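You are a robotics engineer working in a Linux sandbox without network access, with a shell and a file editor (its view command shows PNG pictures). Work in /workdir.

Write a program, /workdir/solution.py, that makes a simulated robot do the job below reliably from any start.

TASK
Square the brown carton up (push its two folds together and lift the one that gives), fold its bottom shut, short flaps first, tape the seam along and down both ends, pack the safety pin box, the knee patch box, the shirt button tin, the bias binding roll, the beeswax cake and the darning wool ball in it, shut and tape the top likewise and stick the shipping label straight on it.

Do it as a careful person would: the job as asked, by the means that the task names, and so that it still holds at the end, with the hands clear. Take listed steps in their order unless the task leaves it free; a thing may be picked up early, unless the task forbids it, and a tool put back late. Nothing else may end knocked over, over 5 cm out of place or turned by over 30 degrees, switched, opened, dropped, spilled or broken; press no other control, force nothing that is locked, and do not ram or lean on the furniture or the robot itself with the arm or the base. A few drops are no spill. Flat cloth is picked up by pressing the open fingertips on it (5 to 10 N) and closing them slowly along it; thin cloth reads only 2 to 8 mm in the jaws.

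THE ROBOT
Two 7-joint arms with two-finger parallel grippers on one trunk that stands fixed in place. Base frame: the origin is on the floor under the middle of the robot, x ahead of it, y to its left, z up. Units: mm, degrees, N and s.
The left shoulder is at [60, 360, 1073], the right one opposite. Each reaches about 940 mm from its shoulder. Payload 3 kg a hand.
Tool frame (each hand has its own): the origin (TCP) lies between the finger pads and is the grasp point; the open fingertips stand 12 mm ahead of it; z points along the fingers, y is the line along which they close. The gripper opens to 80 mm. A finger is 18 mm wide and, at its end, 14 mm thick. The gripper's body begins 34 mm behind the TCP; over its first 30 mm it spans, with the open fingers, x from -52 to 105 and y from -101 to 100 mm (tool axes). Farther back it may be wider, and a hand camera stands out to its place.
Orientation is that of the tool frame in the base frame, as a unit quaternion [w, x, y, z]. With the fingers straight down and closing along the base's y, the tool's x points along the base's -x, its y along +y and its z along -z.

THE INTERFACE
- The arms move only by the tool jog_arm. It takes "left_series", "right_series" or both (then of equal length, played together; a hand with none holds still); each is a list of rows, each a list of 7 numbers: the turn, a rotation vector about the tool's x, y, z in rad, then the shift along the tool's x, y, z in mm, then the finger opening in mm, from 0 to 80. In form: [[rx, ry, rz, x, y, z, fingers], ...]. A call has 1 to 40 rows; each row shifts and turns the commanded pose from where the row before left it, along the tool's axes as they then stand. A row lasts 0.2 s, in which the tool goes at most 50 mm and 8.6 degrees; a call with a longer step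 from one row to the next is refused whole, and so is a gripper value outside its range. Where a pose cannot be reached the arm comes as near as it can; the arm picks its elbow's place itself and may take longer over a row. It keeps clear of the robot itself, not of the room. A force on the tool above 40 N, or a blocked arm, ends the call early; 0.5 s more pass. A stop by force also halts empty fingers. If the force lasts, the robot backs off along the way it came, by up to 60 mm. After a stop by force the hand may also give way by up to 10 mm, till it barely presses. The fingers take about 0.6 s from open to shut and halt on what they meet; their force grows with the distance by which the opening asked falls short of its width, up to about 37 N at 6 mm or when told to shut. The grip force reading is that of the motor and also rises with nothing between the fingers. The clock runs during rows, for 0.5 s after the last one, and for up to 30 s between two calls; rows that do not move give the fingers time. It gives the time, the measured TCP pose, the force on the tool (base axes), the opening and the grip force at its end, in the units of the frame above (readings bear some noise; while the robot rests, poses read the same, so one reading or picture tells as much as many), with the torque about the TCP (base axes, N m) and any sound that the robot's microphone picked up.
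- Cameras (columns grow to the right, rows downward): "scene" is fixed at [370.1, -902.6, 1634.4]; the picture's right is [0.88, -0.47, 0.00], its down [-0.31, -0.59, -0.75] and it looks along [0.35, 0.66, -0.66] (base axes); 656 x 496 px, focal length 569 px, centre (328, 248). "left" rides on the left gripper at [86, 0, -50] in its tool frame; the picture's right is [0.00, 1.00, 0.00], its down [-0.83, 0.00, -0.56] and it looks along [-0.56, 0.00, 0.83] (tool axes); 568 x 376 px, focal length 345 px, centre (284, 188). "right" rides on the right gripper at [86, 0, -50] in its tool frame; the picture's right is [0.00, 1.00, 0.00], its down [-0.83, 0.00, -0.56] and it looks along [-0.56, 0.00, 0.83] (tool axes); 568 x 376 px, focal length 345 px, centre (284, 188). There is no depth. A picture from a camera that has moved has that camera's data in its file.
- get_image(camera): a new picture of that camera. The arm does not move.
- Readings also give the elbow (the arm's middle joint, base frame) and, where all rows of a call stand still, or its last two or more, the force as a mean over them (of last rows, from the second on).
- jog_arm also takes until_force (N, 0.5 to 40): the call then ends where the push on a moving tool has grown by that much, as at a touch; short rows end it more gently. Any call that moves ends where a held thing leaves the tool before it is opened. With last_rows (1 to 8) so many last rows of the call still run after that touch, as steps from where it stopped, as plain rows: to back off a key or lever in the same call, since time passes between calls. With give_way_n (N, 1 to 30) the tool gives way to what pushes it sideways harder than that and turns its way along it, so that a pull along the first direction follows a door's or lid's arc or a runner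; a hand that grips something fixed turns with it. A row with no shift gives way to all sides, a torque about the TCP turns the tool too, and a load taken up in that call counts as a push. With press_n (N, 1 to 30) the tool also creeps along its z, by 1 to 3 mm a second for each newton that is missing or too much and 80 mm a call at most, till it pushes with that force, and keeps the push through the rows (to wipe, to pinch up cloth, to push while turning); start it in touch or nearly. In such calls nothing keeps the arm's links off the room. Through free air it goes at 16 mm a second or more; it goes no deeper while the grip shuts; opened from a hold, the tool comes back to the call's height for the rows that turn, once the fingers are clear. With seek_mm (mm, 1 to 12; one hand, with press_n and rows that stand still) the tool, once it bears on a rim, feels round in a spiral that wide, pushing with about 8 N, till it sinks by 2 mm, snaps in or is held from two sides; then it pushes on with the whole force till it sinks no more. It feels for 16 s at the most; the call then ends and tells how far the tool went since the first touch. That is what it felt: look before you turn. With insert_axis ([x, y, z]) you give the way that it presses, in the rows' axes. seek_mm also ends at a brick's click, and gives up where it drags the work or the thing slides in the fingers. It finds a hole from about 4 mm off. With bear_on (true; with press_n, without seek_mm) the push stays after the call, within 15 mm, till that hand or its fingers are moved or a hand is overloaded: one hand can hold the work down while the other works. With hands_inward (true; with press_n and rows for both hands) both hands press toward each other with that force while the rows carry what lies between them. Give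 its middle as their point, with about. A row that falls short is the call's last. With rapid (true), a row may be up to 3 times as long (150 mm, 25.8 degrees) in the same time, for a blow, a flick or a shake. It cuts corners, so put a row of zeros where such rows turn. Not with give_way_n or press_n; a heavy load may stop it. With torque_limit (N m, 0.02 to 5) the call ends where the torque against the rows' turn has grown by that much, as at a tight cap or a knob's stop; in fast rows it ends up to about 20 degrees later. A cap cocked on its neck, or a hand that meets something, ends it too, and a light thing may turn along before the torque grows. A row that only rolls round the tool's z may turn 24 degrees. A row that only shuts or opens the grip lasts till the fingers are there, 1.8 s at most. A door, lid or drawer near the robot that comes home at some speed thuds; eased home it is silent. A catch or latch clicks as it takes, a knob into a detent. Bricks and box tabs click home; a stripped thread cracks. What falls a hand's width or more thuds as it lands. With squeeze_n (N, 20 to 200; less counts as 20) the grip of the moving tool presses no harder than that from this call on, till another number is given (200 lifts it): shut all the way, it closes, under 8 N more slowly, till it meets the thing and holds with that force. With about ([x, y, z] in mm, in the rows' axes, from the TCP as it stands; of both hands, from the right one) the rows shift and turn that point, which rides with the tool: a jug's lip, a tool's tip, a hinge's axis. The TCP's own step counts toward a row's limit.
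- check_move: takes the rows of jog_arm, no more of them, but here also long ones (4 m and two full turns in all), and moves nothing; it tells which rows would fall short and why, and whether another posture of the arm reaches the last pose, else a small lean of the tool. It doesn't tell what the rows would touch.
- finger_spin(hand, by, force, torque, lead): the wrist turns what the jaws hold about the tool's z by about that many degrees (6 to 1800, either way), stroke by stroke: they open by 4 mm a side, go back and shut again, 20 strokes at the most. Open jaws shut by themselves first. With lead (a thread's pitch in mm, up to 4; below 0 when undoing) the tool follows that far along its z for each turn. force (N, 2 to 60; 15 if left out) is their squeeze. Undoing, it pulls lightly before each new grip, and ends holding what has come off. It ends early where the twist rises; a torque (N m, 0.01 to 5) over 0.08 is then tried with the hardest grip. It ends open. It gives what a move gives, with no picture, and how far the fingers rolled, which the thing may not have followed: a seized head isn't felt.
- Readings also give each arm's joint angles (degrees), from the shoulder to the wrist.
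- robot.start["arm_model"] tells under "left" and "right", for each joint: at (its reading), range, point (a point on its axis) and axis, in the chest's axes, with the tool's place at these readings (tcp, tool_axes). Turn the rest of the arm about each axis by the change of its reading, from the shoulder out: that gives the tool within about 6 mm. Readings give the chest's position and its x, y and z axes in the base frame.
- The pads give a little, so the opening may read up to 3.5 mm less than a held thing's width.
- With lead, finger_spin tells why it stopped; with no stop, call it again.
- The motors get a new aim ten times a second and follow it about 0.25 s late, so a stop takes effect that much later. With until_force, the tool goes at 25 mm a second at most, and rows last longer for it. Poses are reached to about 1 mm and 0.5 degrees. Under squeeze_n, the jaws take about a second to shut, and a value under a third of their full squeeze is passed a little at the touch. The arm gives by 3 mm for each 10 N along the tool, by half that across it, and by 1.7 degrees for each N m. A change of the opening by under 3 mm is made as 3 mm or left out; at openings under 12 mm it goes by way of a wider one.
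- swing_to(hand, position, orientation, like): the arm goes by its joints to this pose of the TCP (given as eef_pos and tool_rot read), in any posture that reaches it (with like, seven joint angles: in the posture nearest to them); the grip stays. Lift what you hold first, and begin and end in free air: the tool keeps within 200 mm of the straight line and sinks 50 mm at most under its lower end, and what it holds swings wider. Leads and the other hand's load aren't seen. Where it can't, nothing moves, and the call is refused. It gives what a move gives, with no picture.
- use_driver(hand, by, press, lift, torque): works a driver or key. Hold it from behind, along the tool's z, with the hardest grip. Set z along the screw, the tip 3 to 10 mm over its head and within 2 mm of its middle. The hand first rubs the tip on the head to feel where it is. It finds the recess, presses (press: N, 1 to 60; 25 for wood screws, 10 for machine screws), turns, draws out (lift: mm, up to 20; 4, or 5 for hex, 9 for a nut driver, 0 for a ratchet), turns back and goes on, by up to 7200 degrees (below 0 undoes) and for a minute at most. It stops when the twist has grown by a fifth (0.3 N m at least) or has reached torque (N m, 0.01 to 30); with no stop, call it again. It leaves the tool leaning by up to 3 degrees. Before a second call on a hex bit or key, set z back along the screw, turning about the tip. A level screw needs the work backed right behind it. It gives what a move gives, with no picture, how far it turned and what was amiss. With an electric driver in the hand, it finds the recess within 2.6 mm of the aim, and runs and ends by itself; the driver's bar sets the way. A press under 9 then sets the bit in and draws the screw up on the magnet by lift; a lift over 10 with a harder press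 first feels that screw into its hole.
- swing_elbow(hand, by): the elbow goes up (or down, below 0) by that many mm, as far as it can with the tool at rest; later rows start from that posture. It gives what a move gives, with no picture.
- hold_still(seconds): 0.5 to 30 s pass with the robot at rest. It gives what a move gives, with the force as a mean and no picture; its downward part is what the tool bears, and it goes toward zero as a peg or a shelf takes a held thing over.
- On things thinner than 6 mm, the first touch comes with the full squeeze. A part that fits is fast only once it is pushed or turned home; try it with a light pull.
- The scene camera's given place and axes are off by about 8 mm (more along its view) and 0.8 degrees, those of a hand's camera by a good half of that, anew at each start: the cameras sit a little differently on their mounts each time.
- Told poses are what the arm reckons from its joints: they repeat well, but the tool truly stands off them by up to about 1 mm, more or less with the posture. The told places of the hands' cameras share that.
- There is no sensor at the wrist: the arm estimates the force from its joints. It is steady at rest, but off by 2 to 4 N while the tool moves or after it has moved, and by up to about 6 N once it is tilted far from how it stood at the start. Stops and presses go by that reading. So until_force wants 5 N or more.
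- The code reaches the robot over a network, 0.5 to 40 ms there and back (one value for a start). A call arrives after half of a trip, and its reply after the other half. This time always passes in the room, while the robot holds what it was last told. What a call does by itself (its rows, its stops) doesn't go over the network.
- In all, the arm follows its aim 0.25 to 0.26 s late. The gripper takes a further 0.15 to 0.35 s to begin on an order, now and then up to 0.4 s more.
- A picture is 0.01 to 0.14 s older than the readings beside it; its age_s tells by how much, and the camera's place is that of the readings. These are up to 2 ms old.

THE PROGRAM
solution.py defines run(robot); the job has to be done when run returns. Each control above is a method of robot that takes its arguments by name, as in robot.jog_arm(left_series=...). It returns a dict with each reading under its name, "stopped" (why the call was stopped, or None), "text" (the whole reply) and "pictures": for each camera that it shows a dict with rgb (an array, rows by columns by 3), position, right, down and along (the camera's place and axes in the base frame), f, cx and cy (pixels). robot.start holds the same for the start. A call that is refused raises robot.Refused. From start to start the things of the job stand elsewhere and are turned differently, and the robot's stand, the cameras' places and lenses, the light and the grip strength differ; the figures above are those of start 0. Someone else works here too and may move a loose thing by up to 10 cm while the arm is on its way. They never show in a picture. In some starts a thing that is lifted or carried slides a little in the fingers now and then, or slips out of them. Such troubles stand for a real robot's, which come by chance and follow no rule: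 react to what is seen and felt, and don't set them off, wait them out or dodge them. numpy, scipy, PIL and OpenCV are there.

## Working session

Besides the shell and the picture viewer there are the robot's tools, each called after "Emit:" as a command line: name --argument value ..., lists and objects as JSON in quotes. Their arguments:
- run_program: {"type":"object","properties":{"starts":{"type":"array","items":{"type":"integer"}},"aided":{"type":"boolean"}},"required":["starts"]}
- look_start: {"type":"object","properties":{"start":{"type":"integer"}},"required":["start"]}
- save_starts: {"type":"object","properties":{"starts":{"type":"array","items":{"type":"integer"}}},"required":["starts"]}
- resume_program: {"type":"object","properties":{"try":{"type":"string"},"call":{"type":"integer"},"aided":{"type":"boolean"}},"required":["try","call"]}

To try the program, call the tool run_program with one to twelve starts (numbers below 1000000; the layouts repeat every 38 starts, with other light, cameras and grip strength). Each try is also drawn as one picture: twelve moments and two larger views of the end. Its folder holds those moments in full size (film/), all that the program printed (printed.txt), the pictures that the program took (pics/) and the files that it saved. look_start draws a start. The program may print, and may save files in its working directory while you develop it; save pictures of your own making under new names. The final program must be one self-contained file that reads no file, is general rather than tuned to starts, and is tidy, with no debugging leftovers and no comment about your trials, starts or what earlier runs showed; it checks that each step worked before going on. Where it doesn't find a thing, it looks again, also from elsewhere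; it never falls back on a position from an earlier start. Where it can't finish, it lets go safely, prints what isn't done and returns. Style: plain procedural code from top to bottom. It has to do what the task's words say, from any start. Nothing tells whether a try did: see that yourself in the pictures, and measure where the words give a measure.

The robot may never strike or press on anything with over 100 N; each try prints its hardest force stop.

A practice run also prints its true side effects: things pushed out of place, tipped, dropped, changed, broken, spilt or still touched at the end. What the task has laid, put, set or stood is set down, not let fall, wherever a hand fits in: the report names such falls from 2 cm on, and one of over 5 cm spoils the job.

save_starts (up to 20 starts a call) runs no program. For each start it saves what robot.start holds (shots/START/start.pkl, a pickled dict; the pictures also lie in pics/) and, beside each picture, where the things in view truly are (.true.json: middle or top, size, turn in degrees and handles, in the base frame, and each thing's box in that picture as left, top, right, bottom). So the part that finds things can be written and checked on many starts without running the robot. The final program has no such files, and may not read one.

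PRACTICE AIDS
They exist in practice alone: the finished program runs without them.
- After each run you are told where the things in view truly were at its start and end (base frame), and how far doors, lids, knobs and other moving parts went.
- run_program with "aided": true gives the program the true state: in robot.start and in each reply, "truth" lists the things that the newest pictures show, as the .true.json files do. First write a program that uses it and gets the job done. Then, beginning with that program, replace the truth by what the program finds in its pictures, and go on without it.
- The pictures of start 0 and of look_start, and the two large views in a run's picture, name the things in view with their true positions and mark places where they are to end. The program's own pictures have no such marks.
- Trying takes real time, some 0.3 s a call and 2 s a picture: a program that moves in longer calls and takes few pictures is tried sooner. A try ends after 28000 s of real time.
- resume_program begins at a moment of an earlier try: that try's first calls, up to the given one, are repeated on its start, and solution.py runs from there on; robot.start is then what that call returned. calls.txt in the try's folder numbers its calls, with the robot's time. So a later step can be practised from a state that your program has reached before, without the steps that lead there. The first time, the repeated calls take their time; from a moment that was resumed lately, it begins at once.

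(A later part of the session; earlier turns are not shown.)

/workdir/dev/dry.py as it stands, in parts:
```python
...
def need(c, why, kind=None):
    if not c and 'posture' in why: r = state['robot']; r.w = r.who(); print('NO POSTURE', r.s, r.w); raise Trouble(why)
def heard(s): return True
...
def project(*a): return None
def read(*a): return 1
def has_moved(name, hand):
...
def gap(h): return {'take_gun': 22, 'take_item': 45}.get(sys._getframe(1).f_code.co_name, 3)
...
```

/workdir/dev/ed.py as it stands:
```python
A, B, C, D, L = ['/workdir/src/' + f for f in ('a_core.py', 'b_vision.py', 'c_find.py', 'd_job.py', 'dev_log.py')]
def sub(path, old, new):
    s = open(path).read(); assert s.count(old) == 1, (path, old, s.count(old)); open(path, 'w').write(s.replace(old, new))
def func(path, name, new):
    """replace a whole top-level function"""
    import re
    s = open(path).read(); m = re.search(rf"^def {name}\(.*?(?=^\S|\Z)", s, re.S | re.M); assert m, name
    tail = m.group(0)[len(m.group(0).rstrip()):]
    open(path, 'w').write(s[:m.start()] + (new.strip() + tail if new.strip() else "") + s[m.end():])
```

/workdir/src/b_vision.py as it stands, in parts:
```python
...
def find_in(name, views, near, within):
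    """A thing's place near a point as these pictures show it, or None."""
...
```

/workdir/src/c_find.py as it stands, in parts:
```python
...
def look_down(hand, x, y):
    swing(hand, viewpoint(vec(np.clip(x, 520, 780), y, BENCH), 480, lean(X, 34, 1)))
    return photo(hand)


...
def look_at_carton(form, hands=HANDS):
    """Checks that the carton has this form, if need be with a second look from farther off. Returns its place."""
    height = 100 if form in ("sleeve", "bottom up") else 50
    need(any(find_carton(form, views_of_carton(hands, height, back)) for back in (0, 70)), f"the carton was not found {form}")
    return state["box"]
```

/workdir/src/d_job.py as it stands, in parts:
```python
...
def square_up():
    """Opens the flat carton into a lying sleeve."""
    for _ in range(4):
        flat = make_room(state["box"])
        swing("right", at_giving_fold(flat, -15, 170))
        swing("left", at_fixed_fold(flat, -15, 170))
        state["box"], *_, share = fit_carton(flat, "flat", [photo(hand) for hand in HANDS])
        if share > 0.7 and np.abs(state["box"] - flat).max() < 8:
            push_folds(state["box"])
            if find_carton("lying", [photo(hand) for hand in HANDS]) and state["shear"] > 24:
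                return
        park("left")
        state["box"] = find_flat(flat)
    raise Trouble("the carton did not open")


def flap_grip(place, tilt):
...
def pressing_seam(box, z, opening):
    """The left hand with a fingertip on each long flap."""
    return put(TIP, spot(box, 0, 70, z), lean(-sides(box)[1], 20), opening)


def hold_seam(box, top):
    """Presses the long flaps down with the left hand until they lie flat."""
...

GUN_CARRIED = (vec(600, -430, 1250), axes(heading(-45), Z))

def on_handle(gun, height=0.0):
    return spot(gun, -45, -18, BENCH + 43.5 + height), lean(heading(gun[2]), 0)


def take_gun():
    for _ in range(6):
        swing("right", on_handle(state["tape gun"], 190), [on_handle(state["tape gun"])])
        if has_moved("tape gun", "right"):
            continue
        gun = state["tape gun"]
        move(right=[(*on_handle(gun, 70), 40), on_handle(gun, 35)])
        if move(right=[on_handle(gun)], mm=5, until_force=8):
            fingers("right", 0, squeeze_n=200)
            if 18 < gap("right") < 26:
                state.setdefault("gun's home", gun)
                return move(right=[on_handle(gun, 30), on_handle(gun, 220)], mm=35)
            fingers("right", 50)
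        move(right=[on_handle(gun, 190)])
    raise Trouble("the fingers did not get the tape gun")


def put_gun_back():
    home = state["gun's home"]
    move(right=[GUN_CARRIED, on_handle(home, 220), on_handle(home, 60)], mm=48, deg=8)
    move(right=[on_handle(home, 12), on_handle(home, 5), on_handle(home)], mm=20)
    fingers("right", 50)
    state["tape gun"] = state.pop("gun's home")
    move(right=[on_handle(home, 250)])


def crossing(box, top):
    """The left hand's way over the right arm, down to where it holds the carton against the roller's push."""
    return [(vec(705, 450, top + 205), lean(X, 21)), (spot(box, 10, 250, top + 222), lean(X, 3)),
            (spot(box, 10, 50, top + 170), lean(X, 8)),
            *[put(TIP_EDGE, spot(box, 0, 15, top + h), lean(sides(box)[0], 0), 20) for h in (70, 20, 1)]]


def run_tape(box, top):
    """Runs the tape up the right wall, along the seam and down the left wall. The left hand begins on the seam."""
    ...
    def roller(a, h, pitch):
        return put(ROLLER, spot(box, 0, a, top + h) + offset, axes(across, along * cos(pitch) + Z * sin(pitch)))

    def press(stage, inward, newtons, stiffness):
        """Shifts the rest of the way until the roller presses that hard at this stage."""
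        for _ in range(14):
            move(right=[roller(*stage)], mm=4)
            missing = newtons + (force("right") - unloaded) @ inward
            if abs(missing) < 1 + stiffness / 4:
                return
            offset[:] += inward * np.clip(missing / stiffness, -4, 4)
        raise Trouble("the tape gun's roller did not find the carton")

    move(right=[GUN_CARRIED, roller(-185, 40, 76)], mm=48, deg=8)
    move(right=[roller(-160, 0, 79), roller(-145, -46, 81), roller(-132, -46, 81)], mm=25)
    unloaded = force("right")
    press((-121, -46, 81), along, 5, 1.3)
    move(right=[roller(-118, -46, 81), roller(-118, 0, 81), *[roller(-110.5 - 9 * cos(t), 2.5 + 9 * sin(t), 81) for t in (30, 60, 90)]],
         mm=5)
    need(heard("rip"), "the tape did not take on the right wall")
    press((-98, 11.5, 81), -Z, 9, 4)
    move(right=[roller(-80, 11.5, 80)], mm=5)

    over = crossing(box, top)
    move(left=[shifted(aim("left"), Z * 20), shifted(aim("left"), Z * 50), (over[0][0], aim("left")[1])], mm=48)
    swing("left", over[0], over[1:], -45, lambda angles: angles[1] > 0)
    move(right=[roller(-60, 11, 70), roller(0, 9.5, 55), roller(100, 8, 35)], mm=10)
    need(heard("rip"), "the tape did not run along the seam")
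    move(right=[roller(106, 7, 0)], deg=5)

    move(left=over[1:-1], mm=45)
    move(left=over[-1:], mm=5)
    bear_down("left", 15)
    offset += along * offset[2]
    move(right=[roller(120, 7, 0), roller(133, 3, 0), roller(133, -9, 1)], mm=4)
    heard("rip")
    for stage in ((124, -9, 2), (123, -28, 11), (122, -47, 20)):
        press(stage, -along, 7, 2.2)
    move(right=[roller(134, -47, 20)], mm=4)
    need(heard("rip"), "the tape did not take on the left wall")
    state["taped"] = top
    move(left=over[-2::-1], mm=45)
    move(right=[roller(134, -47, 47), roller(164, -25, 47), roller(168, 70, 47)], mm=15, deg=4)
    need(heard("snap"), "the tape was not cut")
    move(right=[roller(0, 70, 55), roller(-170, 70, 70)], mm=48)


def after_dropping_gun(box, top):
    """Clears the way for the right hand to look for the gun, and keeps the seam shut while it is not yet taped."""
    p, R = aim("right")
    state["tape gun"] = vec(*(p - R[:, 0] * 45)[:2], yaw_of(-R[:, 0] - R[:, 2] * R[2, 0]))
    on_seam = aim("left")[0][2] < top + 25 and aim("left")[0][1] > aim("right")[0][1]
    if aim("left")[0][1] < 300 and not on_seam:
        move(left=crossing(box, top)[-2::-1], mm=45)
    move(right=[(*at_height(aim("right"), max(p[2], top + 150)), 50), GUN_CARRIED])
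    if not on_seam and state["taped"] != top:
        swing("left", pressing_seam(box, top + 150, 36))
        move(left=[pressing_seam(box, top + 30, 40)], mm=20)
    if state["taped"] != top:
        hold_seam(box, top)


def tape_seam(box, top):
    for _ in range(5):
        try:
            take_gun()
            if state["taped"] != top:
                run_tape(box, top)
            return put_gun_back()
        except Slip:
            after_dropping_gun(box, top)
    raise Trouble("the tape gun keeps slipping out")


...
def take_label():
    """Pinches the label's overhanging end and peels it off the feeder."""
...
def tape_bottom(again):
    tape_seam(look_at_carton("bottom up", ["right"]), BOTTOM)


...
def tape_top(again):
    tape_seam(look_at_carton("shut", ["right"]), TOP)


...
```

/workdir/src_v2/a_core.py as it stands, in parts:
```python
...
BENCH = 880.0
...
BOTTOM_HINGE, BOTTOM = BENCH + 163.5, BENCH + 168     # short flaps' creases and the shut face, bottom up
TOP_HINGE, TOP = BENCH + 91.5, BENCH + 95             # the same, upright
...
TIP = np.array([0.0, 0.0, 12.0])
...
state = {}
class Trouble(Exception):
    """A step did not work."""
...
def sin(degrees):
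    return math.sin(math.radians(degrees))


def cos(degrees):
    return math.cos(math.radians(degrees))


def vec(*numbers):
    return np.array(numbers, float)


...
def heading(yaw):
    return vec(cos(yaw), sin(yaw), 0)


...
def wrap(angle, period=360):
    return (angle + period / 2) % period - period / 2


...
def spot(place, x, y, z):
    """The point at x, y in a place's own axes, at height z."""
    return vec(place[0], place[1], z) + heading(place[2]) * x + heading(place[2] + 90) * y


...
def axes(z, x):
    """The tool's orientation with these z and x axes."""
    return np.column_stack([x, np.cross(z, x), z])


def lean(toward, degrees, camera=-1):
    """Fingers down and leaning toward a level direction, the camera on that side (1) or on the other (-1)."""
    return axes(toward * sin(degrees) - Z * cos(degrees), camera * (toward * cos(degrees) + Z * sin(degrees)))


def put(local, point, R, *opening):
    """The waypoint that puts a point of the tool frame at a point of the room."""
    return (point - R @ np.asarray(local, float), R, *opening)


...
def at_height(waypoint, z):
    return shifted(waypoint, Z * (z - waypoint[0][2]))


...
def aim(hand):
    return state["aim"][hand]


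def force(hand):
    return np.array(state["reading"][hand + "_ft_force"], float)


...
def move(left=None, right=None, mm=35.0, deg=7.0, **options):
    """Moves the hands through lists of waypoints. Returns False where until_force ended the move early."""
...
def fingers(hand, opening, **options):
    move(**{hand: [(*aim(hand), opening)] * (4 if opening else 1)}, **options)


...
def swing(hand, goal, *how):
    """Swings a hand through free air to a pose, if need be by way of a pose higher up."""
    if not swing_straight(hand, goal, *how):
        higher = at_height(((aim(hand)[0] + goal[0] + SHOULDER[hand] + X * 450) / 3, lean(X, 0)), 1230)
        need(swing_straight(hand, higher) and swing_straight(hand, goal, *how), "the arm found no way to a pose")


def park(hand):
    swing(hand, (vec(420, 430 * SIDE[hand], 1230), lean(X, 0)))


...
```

View /tmp/m.png

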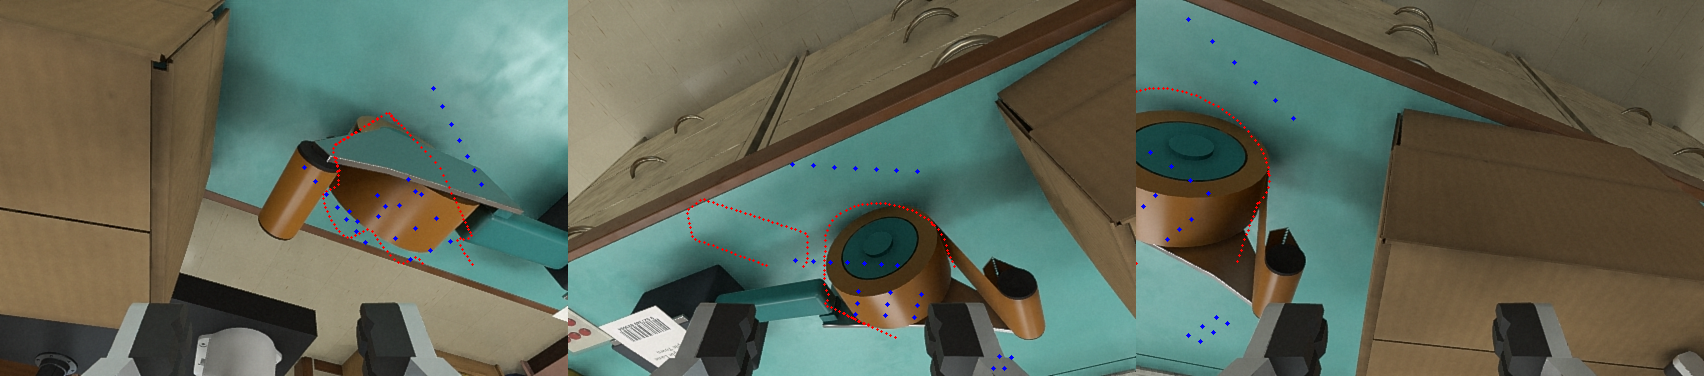

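```bash
cd /workdir; python3 - <<'E'
import sys; sys.path.insert(0, 'dev')
from ed import *
sub(D, "GUN_CARRIED = (vec(600, -430, 1250), axes(heading(-45), Z))", "GUN_UPRIGHT = (vec(680, -420, 1180), axes(heading(-45), Z))       # the gun is turned through this pose, well over the bench")
sub(D, '''                state.setdefault("gun's home", gun)
                return move(right=[on_handle(gun, 30), on_handle(gun, 220)], mm=35)
''', '''                home = state.setdefault("gun's home", gun)
                return move(right=[on_handle(gun, 30), *[on_handle(place, 130) for place in np.unique(np.linspace(gun, home, 3), axis=0)]])
''')
sub(D, "*[on_handle(place, 130) for place in np.unique(np.linspace(gun, home, 3), axis=0)]])", "on_handle(gun, 130), on_handle((gun + home) / 2, 130), on_handle(home, 130)])")
func(D, 'put_gun_back', '''
def put_gun_back():
    home, lying = state["gun's home"], aim("right")[1][2, 2] < -0.9
    move(right=([] if lying else [GUN_UPRIGHT]) + [on_handle(home, 130), on_handle(home, 40)], mm=48, deg=8)
    move(right=[on_handle(home, 12), on_handle(home, 5), on_handle(home)], mm=20)
    fingers("right", 50)
    state["tape gun"] = state.pop("gun's home")
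    move(right=[on_handle(home, 250)])
''')
sub(D, '''    move(right=[GUN_CARRIED, roller(-185, 40, 76)], mm=48, deg=8)
    move(right=[roller(-160, 0, 79), roller(-145, -46, 81), roller(-132, -46, 81)], mm=25)
    unloaded = force("right")
    press((-121, -46, 81), along, 5, 1.3)
    move(right=[roller(-118, -46, 81), roller(-118, 0, 81), *[roller(-110.5 - 9 * cos(t), 2.5 + 9 * sin(t), 81) for t in (30, 60, 90)]],
         mm=5)
    need(heard("rip"), "the tape did not take on the right wall")
    press((-98, 11.5, 81), -Z, 9, 4)
''', '''    move(right=[GUN_UPRIGHT, *[roller(a, -41, 81) for a in (-165, -145, -132)]], mm=48, deg=8)
    unloaded = force("right")
    press((-121, -41, 81), along, 5, 1.3)
    move(right=[roller(a, h, 81) for a, h in ((-119, -41), (-119, -4), (-124, 6), (-121, 20), (-100, 20))], mm=5)
    need(heard("rip"), "the tape did not take on the right wall")
    press((-100, 11.5, 81), -Z, 9, 4)
''')
sub(D, "((124, -9, 2), (123, -28, 11), (122, -47, 20))", "((124, -9, 2), (123, -25, 11), (122, -41, 20))")
sub(D, "move(right=[roller(134, -47, 20)], mm=4)", "move(right=[roller(134, -41, 20)], mm=4)")
sub(D, "move(right=[roller(134, -47, 47), roller(164, -25, 47), roller(168, 70, 47)], mm=15, deg=4)", "move(right=[roller(134, -41, 47), roller(164, -19, 47), roller(166, 45, 47)], mm=15, deg=5)")
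sub(D, "move(right=[roller(0, 70, 55), roller(-170, 70, 70)], mm=48)", "move(right=[roller(0, 45, 55), roller(-170, 45, 70)], mm=48)")
func(D, 'after_dropping_gun', '''
def tip_gun_over(standing):
    """Pushes a gun that stands on its edge over, so that it lies with its hub up."""
    def beside(y, height):
        return put(TIP, spot(standing, -10, y, BENCH + height), lean(heading(standing[2]), 0), 0)

    swing("right", beside(65, 230))
    move(right=[beside(65, 85)], mm=25)
    move(right=[beside(-35, 90)], mm=8)
    move(right=[(*beside(-20, 230)[:2], 50)])


def find_dropped_gun(near):
    """Looks for the gun round the place where it fell, and leaves it lying ready to be taken."""
    for y in np.minimum(near[1] - vec(80, 80, 230, -70), -280):
        views = [look_down("right", x, y) for x in (760, 560)]
        gun = find_in("tape gun", views, near, 450)
        if gun is not None:
            return vec(*gun[:2], wrap(gun[2] - 55) + 55)
        standing = find_in("standing tape gun", views, near, 450)
        if standing is not None:
            tip_gun_over(standing)
    raise Trouble("the tape gun was not found where it fell")


def after_dropping_gun(box, top):
    """Takes the right hand away, keeps the seam shut while it is not yet taped, and finds the gun."""
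    near, left = aim("right")[0], aim("left")[0]
    on_seam = left[2] < top + 25 and left[1] > near[1]
    if left[1] < 300 and not on_seam:
        move(left=crossing(box, top)[-2::-1], mm=45)
    move(right=[(*at_height(aim("right"), max(near[2], top + 150)), 50)])
    park("right")
    if state["taped"] != top:
        if not on_seam:
            swing("left", pressing_seam(box, top + 150, 36))
            move(left=[pressing_seam(box, top + 30, 40)], mm=20)
        hold_seam(box, top)
    state["tape gun"] = find_dropped_gun(near)
''')
func(D, 'tape_seam', '''
def tape_seam(form, top):
    for _ in range(5):
        box = look_at_carton(form, ["right"])
        try:
            take_gun()
            if state["taped"] != top:
                run_tape(box, top)
            return put_gun_back()
        except Slip:
            print("The tape gun slipped out of the fingers.")
            after_dropping_gun(box, top)
        except Miss as miss:
            raise Trouble(f"{miss} with the tape gun") from None
    raise Trouble("the tape gun keeps slipping out")
''')
sub(D, 'tape_seam(look_at_carton("bottom up", ["right"]), BOTTOM)', 'tape_seam("bottom up", BOTTOM)')
sub(D, 'tape_seam(look_at_carton("shut", ["right"]), TOP)', 'tape_seam("shut", TOP)')
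sub(D, '''    park("left")
    take_label()
''', '''    park("left")
    fingers("right", 0, squeeze_n=200)
    if not (again and 0.2 < gap("right") < 3):          # a label that was not stuck on may still cling to the finger
        take_label()
''')
E
sed -i "s/^def read(\*a): return 1/def read(*a): return 1\ndef shows(*a): return 1\ndef fit_shape(shape, colour, guess, *a): return guess, 1/" dev/dry.py
OMP_NUM_THREADS=1 python3 dev/dry.py "[0,5,20,31,34,12]" 12 2>&1 | head -60
```

```text
5 484 [600. -70.  -0.] [ 600. -110.   55.];  20 485 [600. -65.  -0.] [ 600. -110.   55.];  NO POSTURE 34 splay_flaps:300@splay_lo
TROUBLE 34 no posture reaches a pose splay_flaps:300@splay_lo
34 584 [ 666. -105.   -4.] [ 649. -140.   55.];  0 536 [618. -50.   1.] [ 601. -110.   55.];  31 485 [ 600. -100.   -3.] [ 600. -110.   55.];  12 428 [600.  -2.   5.] [600. -22.  55.];  push_folds:113@open_sle   obs r        -1 gun nose/hand  1: [12]
push_folds:114@open_sle   obs r         0 gun nose/hand  1: [12]
push_folds:116@open_sle   obs r         9 gun nose/hand  1: [12]
push_folds:122@open_sle   REACH r    -123 [  10.   55.   -7.   29.    0.   94. -109.]  1: [12]
stand_on_end:165@stand_on REACH r    -479 [-56. -19.  91. 169.  23. -32. -77.]  2: [0, 12]
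stand_on_end:165@stand_on slack r       2 j6 [-56. -19.  91. 169.  23. -32. -77.]  2: [0, 12]
stand_on_end:166@stand_on REACH r    -539 [-69. -25. 100. 164.  15. -32. -70.]  2: [0, 12]
stand_on_end:166@stand_on slack r       2 j6 [-61. -41.  82. 166. -31. -32. -28.]  2: [0, 12]
pinch:148@stand_on        REACH r    -544 [-73. -26. 102. 163.  15. -32. -70.]  2: [0, 12]
pinch:148@stand_on        slack r       2 j6 [-73. -26. 102. 163.  15. -32. -70.]  2: [0, 12]
stand_on_end:168@stand_on REACH r     -11 [-78. -23. 104. 156.   0. -32. -63.]  1: [0]
stand_on_end:168@stand_on slack r       2 j6 [-78. -23. 104. 156.   0. -32. -63.]  2: [0, 12]
fold_shut:277@fold_bot    REACH l   -1068 [  30.   69.    4.    7.   -1.  120. -146.]  1: [34]
fold_shut:277@fold_bot    slack l       2 j4 [  29.   69.    3.    7.   -1.  117. -153.]  1: [34]
fold_shut:278@fold_bot    REACH l   -1660 [  35.   75.    4.   12.   -2.  118. -149.]  1: [34]
fold_shut:278@fold_bot    slack l       2 j4 [  32.   72.    4.    7.   -2.  115. -150.]  1: [34]
fold_shut:284@fold_bot    REACH l    -860 [  30.   32.    7.   75.   -0.   74. -148.]  1: [34]
fold_shut:285@fold_bot    REACH l    -282 [ 28.  67.  25.   7.  -3.  97. -73.]  1: [34]
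fold_shut:286@fold_bot    REACH l    -551 [ 22.  73. 115.   7. -90. 106. -59.]  1: [34]
fold_shut:286@fold_bot    slack l       2 j4 [ 28.  69.  25.   7.  -3.  93. -59.]  1: [34]
hold_seam:246@fold_bot    REACH l    -563 [ 23.  75. 111.   7. -90. 106. -59.]  1: [34]
hold_seam:246@fold_bot    slack l       2 j4 [ 23.  73. 111.   7. -90. 107. -59.]  1: [34]
run_tape:444@tape_bot     REACH l    -587 [  8.  65. 115.   7. -90. 120. -69.]  1: [34]
run_tape:444@tape_bot     slack l       2 j4 [ 23.  74. 111.   7. -90. 107. -59.]  1: [34]
run_tape:450@tape_bot     arms        -16 fore1/fore2  1: [34]
run_tape:451@tape_bot     arms        -22 fore1/fore2  1: [34]
run_tape:454@tape_bot     arms        -22 fore1/fore2  1: [34]
run_tape:457@tape_bot     arms        -31 fore1/fore2  2: [34, 31]
run_tape:458@tape_bot     arms        -32 fore1/fore2  2: [34, 31]
run_tape:461@tape_bot     REACH l    -663 [-14.  56.  98.   7. -90. 114.  -5.]  1: [34]
run_tape:461@tape_bot     arms        -26 fore1/fore2  2: [34, 31]
run_tape:461@tape_bot     slack l       2 j4 [ 18.  54.  61.   7. -59. 120.  25.]  1: [34]
turn_for_packing:721@turn_forREACH l     -85 [ 47.  55.  -3.  24.   2. 100.  11.]  1: [34]
take_item:565@pack_ite    obs l         9 darning wool ball/hand  2: [5, 0]
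take_item:567@pack_ite    obs l         9 darning wool ball/hand  2: [5, 0]
run_tape:454@tape_top     obs r         5 order tray/hand  1: [5]
run_tape:457@tape_top     obs r         6 order tray/hand  1: [5]
take_label:634@label_to   obs r        11 bench/hand  1: [12]
```

```bash
cd /workdir && ls && wc -l src/*.py && cat src/a_core.py
```

```text
__pycache__
b.sh
crop.sh
dev
ex.sh
l.sh
lg.sh
mk.sh
pics
runs
shots
solution.py
src
src_v1
src_v2
start0
two.sh
  320 src/a_core.py
  242 src/b_vision.py
  143 src/c_find.py
  805 src/d_job.py
    3 src/dev_cfg.py
   55 src/dev_log.py
   30 src/dev_run.py
   19 src/dev_survey.py
 1617 total
"""Squares a flat carton up, shuts and tapes its bottom, packs it, shuts and tapes its top and labels it.

Units are mm, degrees and N. A pose is (position, rotation matrix) in the base frame, a waypoint is a pose
with an optional finger opening, and a place is (x, y, yaw) of a thing on the bench.
"""
import contextlib
import itertools
import math

import cv2
import numpy as np
from scipy import ndimage
from scipy.optimize import least_squares
from scipy.spatial.transform import Rotation

X, Y, Z = np.eye(3)
HANDS = ("left", "right")
SIDE = {"left": 1, "right": -1}
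SHOULDER = {hand: np.array([60.0, 360 * SIDE[hand], 1073]) for hand in HANDS}

BENCH = 880.0
TRAY_FLOOR = BENCH + 5
LABEL_LEVEL = BENCH + 75
BOTTOM_HINGE, BOTTOM = BENCH + 163.5, BENCH + 168     # short flaps' creases and the shut face, bottom up
TOP_HINGE, TOP = BENCH + 91.5, BENCH + 95             # the same, upright

# Points and directions in the tool frame
TIP = np.array([0.0, 0.0, 12.0])
TIP_EDGE = np.array([-9.0, 0.0, 12.0])                # the fingertips' edge away from the camera
ROLLER = np.array([-185.5, -31.5, 14.5])              # the held tape gun's roller
HAND_BODY = np.array([(x, y, z) for x, ys in ((-18, 101), (18, 101), (-52, 20), (105, 14)) for y in (-ys, 0, ys) for z in (-40, -170)])
CAMERA_AT = np.array([86.0, 0.0, -50.0])
CAMERA_ALONG = np.array([-0.563, 0.0, 0.8265])

ROUND = range(0, 360, 10)
ITEMS = {   # grips: the directions, in the item's axes, along which the fingers may lie, and its width between them
    "safety pin box": dict(height=22, stack=1, grips=[(0, 44), (90, 62), (180, 44), (270, 62)]),
    "knee patch box": dict(height=26, stack=-1, grips=[(0, 48), (90, 66), (180, 48), (270, 66)]),
    "shirt button tin": dict(height=24, stack=1, grips=[(yaw, 50) for yaw in ROUND]),
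    "bias binding roll": dict(height=28, stack=-1, grips=[(yaw, 50) for yaw in ROUND]),
    "beeswax cake": dict(height=22, stack=-1, grips=[(yaw, 42) for yaw in range(30, 360, 60)]),
    "darning wool ball": dict(height=32, stack=1, grips=[(yaw, 52) for yaw in ROUND]),
}

CELL = 4                                              # the map of the bench that pictures are laid on
MAP_X, MAP_Y = np.arange(300, 1040, CELL), np.arange(-800, 720, CELL)

state = {}


class Trouble(Exception):
    """A step did not work."""


class Miss(Trouble):
    """The fingers missed or met a thing; the step can be tried again."""


class Slip(Miss):
    """A thing slipped out of the fingers."""


def need(condition, otherwise, kind=Trouble):
    if not condition:
        raise kind(otherwise)


# ---------------------------------------------------------------- geometry

def sin(degrees):
    return math.sin(math.radians(degrees))


def cos(degrees):
    return math.cos(math.radians(degrees))


def vec(*numbers):
    return np.array(numbers, float)


def unit(v):
    return v / np.linalg.norm(v)


def heading(yaw):
    return vec(cos(yaw), sin(yaw), 0)


def yaw_of(v):
    return math.degrees(math.atan2(v[1], v[0]))


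def wrap(angle, period=360):
    return (angle + period / 2) % period - period / 2


def turn(axis, degrees):
    return Rotation.from_rotvec(unit(axis) * math.radians(degrees)).as_matrix()


def spot(place, x, y, z):
    """The point at x, y in a place's own axes, at height z."""
    return vec(place[0], place[1], z) + heading(place[2]) * x + heading(place[2] + 90) * y


def sides(place):
    """A place's x and y axes. A carton's x runs across it, away from the robot, and its y along it, to the left."""
    return heading(place[2]), heading(place[2] + 90)


def axes(z, x):
    """The tool's orientation with these z and x axes."""
    return np.column_stack([x, np.cross(z, x), z])


def lean(toward, degrees, camera=-1):
    """Fingers down and leaning toward a level direction, the camera on that side (1) or on the other (-1)."""
    return axes(toward * sin(degrees) - Z * cos(degrees), camera * (toward * cos(degrees) + Z * sin(degrees)))


def put(local, point, R, *opening):
    """The waypoint that puts a point of the tool frame at a point of the room."""
    return (point - R @ np.asarray(local, float), R, *opening)


def shifted(waypoint, by):
    return (waypoint[0] + by, *waypoint[1:])


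def at_height(waypoint, z):
    return shifted(waypoint, Z * (z - waypoint[0][2]))


# ---------------------------------------------------------------- moving the arms

def begin(robot):
    state.clear()
    state.update(robot=robot, reading=robot.start, chest=np.array(robot.start["chest position"], float))
    state["model"] = {hand: {key: np.array(value, float) for key, value in robot.start["arm_model"][hand].items()}
                      for hand in HANDS}
    state["aim"] = {hand: pose(hand) for hand in HANDS}
    state["opening"] = {hand: 80.0 for hand in HANDS}
    state["mount"] = {hand: np.zeros(6) for hand in HANDS}
    state.update(edge=0, flaps=np.zeros(4), sounds="", shear=0, taped=None, unpacked=list(ITEMS), level={1: BENCH + 3.5, -1: BENCH + 3.5})


def pose(hand):
    w, x, y, z = state["reading"][hand + "_tool_rot"]
    return np.array(state["reading"][hand + "_eef_pos"], float), Rotation.from_quat([x, y, z, w]).as_matrix()


def aim(hand):
    return state["aim"][hand]


def force(hand):
    return np.array(state["reading"][hand + "_ft_force"], float)


def gap(hand):
    return state["reading"][hand + "_finger_gap"]


def joints(hand):
    return np.array(state["reading"][hand + "_joint angles"], float)


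def heard(sound):
    """Whether the microphone has picked this sound up since the last time of asking."""
    sounds, state["sounds"] = state["sounds"], ""
    return sound in sounds


def row_steps(ways, mm, deg, starts):
    """Cuts the hands' ways into rows of at most mm and deg, keeping the hands in step from waypoint to waypoint."""
    steps = {hand: [(*starts[hand][:2], state["opening"][hand])] for hand in ways}
    for i in range(max(map(len, ways.values()))):
        legs, count = {}, 1
        for hand, way in ways.items():
            p, R, opening = steps[hand][-1]
            goal = way[min(i, len(way) - 1)]
            spin = Rotation.from_matrix(R.T @ goal[1]).as_rotvec()
            legs[hand] = p, R, goal[0] - p, spin, goal[2] if len(goal) > 2 else opening
            count = max(count, math.ceil(np.linalg.norm(goal[0] - p) / mm), math.ceil(np.degrees(np.linalg.norm(spin)) / deg))
        for hand, (p, R, shift, spin, opening) in legs.items():
            steps[hand] += [(p + shift * k / count, R @ Rotation.from_rotvec(spin * k / count).as_matrix(), opening)
                            for k in range(1, count + 1)]
    return steps


def took(reading):
    """Keeps the reading after a move. Returns False where until_force ended the move early."""
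    state["reading"], stopped = reading, reading["stopped"]
    state["sounds"] += "".join(line for line in reading["text"].splitlines() if line.startswith("heard"))
    if stopped:
        state["aim"] = {hand: pose(hand) for hand in HANDS}
        need("left the tool" not in stopped, "a thing slipped out of the fingers", Slip)
        need("as was asked" in stopped, "a hand met something", Miss)
    return not stopped


def move(left=None, right=None, mm=35.0, deg=7.0, **options):
    """Moves the hands through lists of waypoints. Returns False where until_force ended the move early."""
    steps = row_steps({hand: way for hand, way in zip(HANDS, (left, right)) if way}, mm, deg, state["aim"])
    for first in range(1, len(next(iter(steps.values()))), 40):
        series = {}
        for hand, way in steps.items():
            part = [aim(hand)] + way[first:first + 40]
            series[hand + "_series"] = [
                [float(v) for v in (*Rotation.from_matrix(a[1].T @ b[1]).as_rotvec(), *(a[1].T @ (b[0] - a[0])), b[2])]
                for a, b in zip(part, part[1:])]
            state["aim"][hand], state["opening"][hand] = part[-1][:2], part[-1][2]
        if not took(state["robot"].jog_arm(**series, **options)):
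            return False
        for hand in steps:
            if hand + " hand out of reach" in state["reading"]["text"]:
                shortfall, state["aim"][hand] = np.linalg.norm(aim(hand)[0] - pose(hand)[0]), pose(hand)
                need(shortfall < 12, "a pose was out of reach")
    return True


def fingers(hand, opening, **options):
    move(**{hand: [(*aim(hand), opening)] * (4 if opening else 1)}, **options)


def arm_shape(hand, angles, goal):
    """How far the tool is from a pose at these joint angles, how each joint changes that, and the elbow's inward swing."""
    model = state["model"][hand]
    turns = Rotation.from_rotvec(model["axis"] * np.radians(angles - model["at"])[:, None]).as_matrix()
    R, shift, points, spindles = np.eye(3), state["chest"], [], []
    for joint_turn, point, axis in zip(turns, model["point"], model["axis"]):
        points.append(R @ point + shift)
        spindles.append(R @ axis)
        R = R @ joint_turn
        shift = points[-1] - R @ point
    tcp, points, spindles = R @ model["tcp"] + shift, np.array(points), np.array(spindles)
    miss = np.r_[tcp - goal[0], 200 * Rotation.from_matrix(R @ model["tool_axes"].T @ goal[1].T).as_rotvec()]
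    slope = np.radians(np.hstack([np.cross(spindles, tcp - points), 200 * spindles]).T)
    reach, upper_arm = unit(points[5] - points[1]), points[3] - points[1]
    up = unit(Z - reach * reach[2])
    return miss, slope, math.degrees(math.atan2(SIDE[hand] * upper_arm @ np.cross(reach, up), upper_arm @ up))


def postures(hand, goal, elbow):
    """Sets of joint angles that reach a pose with the elbow near that swing."""
    low, high = state["model"][hand]["range"].T

    def misses(angles):
        miss, _, swung = arm_shape(hand, angles, goal)
        return np.r_[miss, wrap(swung - elbow) / 20, (angles - (low + high) / 2) / 500]

    bearing = yaw_of(goal[0] - 200 * goal[1][:, 2] - SHOULDER[hand]) * -SIDE[hand]
    found = []
    for twist, roll in itertools.product((-100, 0, 100), (-130, 40)):
        seed = np.clip(vec(bearing, 15, 0, 95, twist, 70, roll), low + 9, high - 9)
        fit = least_squares(misses, seed, bounds=(low + 8, high - 8), ftol=1e-4, max_nfev=40)
        mirrored = np.r_[wrap(fit.x[0] + 180), -fit.x[1], wrap(fit.x[2] + 180), fit.x[3:]]
        for angles in (fit.x, mirrored):
            if np.linalg.norm(fit.fun[:6]) < 2 and all(np.abs(angles - other).max() > 5 for other in found):
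                found.append(angles)
    return found


def comfort(hand, angles, way, elbow):
    """How well a posture suits a way: joints that stay clear of their stops, an elbow that ends near its swing."""
    low, high = state["model"][hand]["range"].T
    room, travel = 25, np.abs(angles - joints(hand))[:3].max()
    for goal in row_steps({hand: way}, 25, 6, {hand: way[0]})[hand]:
        for _ in range(2):
            miss, slope, swung = arm_shape(hand, angles, goal)
            angles = angles - slope.T @ np.linalg.solve(slope @ slope.T + 0.02 * np.eye(6), miss)
        room = min(room, *(angles - low), *(high - angles), 30 - 3 * np.linalg.norm(miss))
    return room - abs(wrap(swung - elbow)) / 4 - travel / 30


def swing_straight(hand, goal, then=(), elbow=0, allowed=lambda angles: True):
    """Takes a hand to a pose by its joints, in a posture that suits the way it then has to go. Returns whether it could."""
    choices = []
    for change in (0, 25, -25, 50, -50):
        choices += [(comfort(hand, angles, [goal, *then], elbow), list(angles))
                    for angles in filter(allowed, postures(hand, goal, elbow + change))]
        if choices and max(choices)[0] > 12:
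            break
    need(choices, "no posture reaches a pose")
    x, y, z, w = Rotation.from_matrix(goal[1]).as_quat()
    for _, angles in sorted(choices, reverse=True)[:4]:
        try:
            reading = state["robot"].swing_to(hand=hand, position=goal[0].tolist(), orientation=[w, x, y, z], like=angles)
        except state["robot"].Refused:
            continue
        state["aim"][hand] = goal[:2]
        return took(reading)
    return False


def swing(hand, goal, *how):
    """Swings a hand through free air to a pose, if need be by way of a pose higher up."""
    if not swing_straight(hand, goal, *how):
        higher = at_height(((aim(hand)[0] + goal[0] + SHOULDER[hand] + X * 450) / 3, lean(X, 0)), 1230)
        need(swing_straight(hand, higher) and swing_straight(hand, goal, *how), "the arm found no way to a pose")


def park(hand):
    swing(hand, (vec(420, 430 * SIDE[hand], 1230), lean(X, 0)))


def back_off(hand):
    """Opens the fingers, draws them back and lifts the hand."""
    fingers(hand, min(max(gap(hand) + 12, 30), 80))
    p, R = aim(hand)
    if p[2] < 1150:
        back = p - R[:, 2] * 60
        move(**{hand: [(back, R), at_height((back - unit(back - SHOULDER[hand]) * 40, R), 1160)]}, mm=20)


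def viewpoint(target, distance, R):
    """The pose with this orientation from which the hand's camera looks straight at a point."""
    return put(CAMERA_AT + CAMERA_ALONG * distance, target, R)
```

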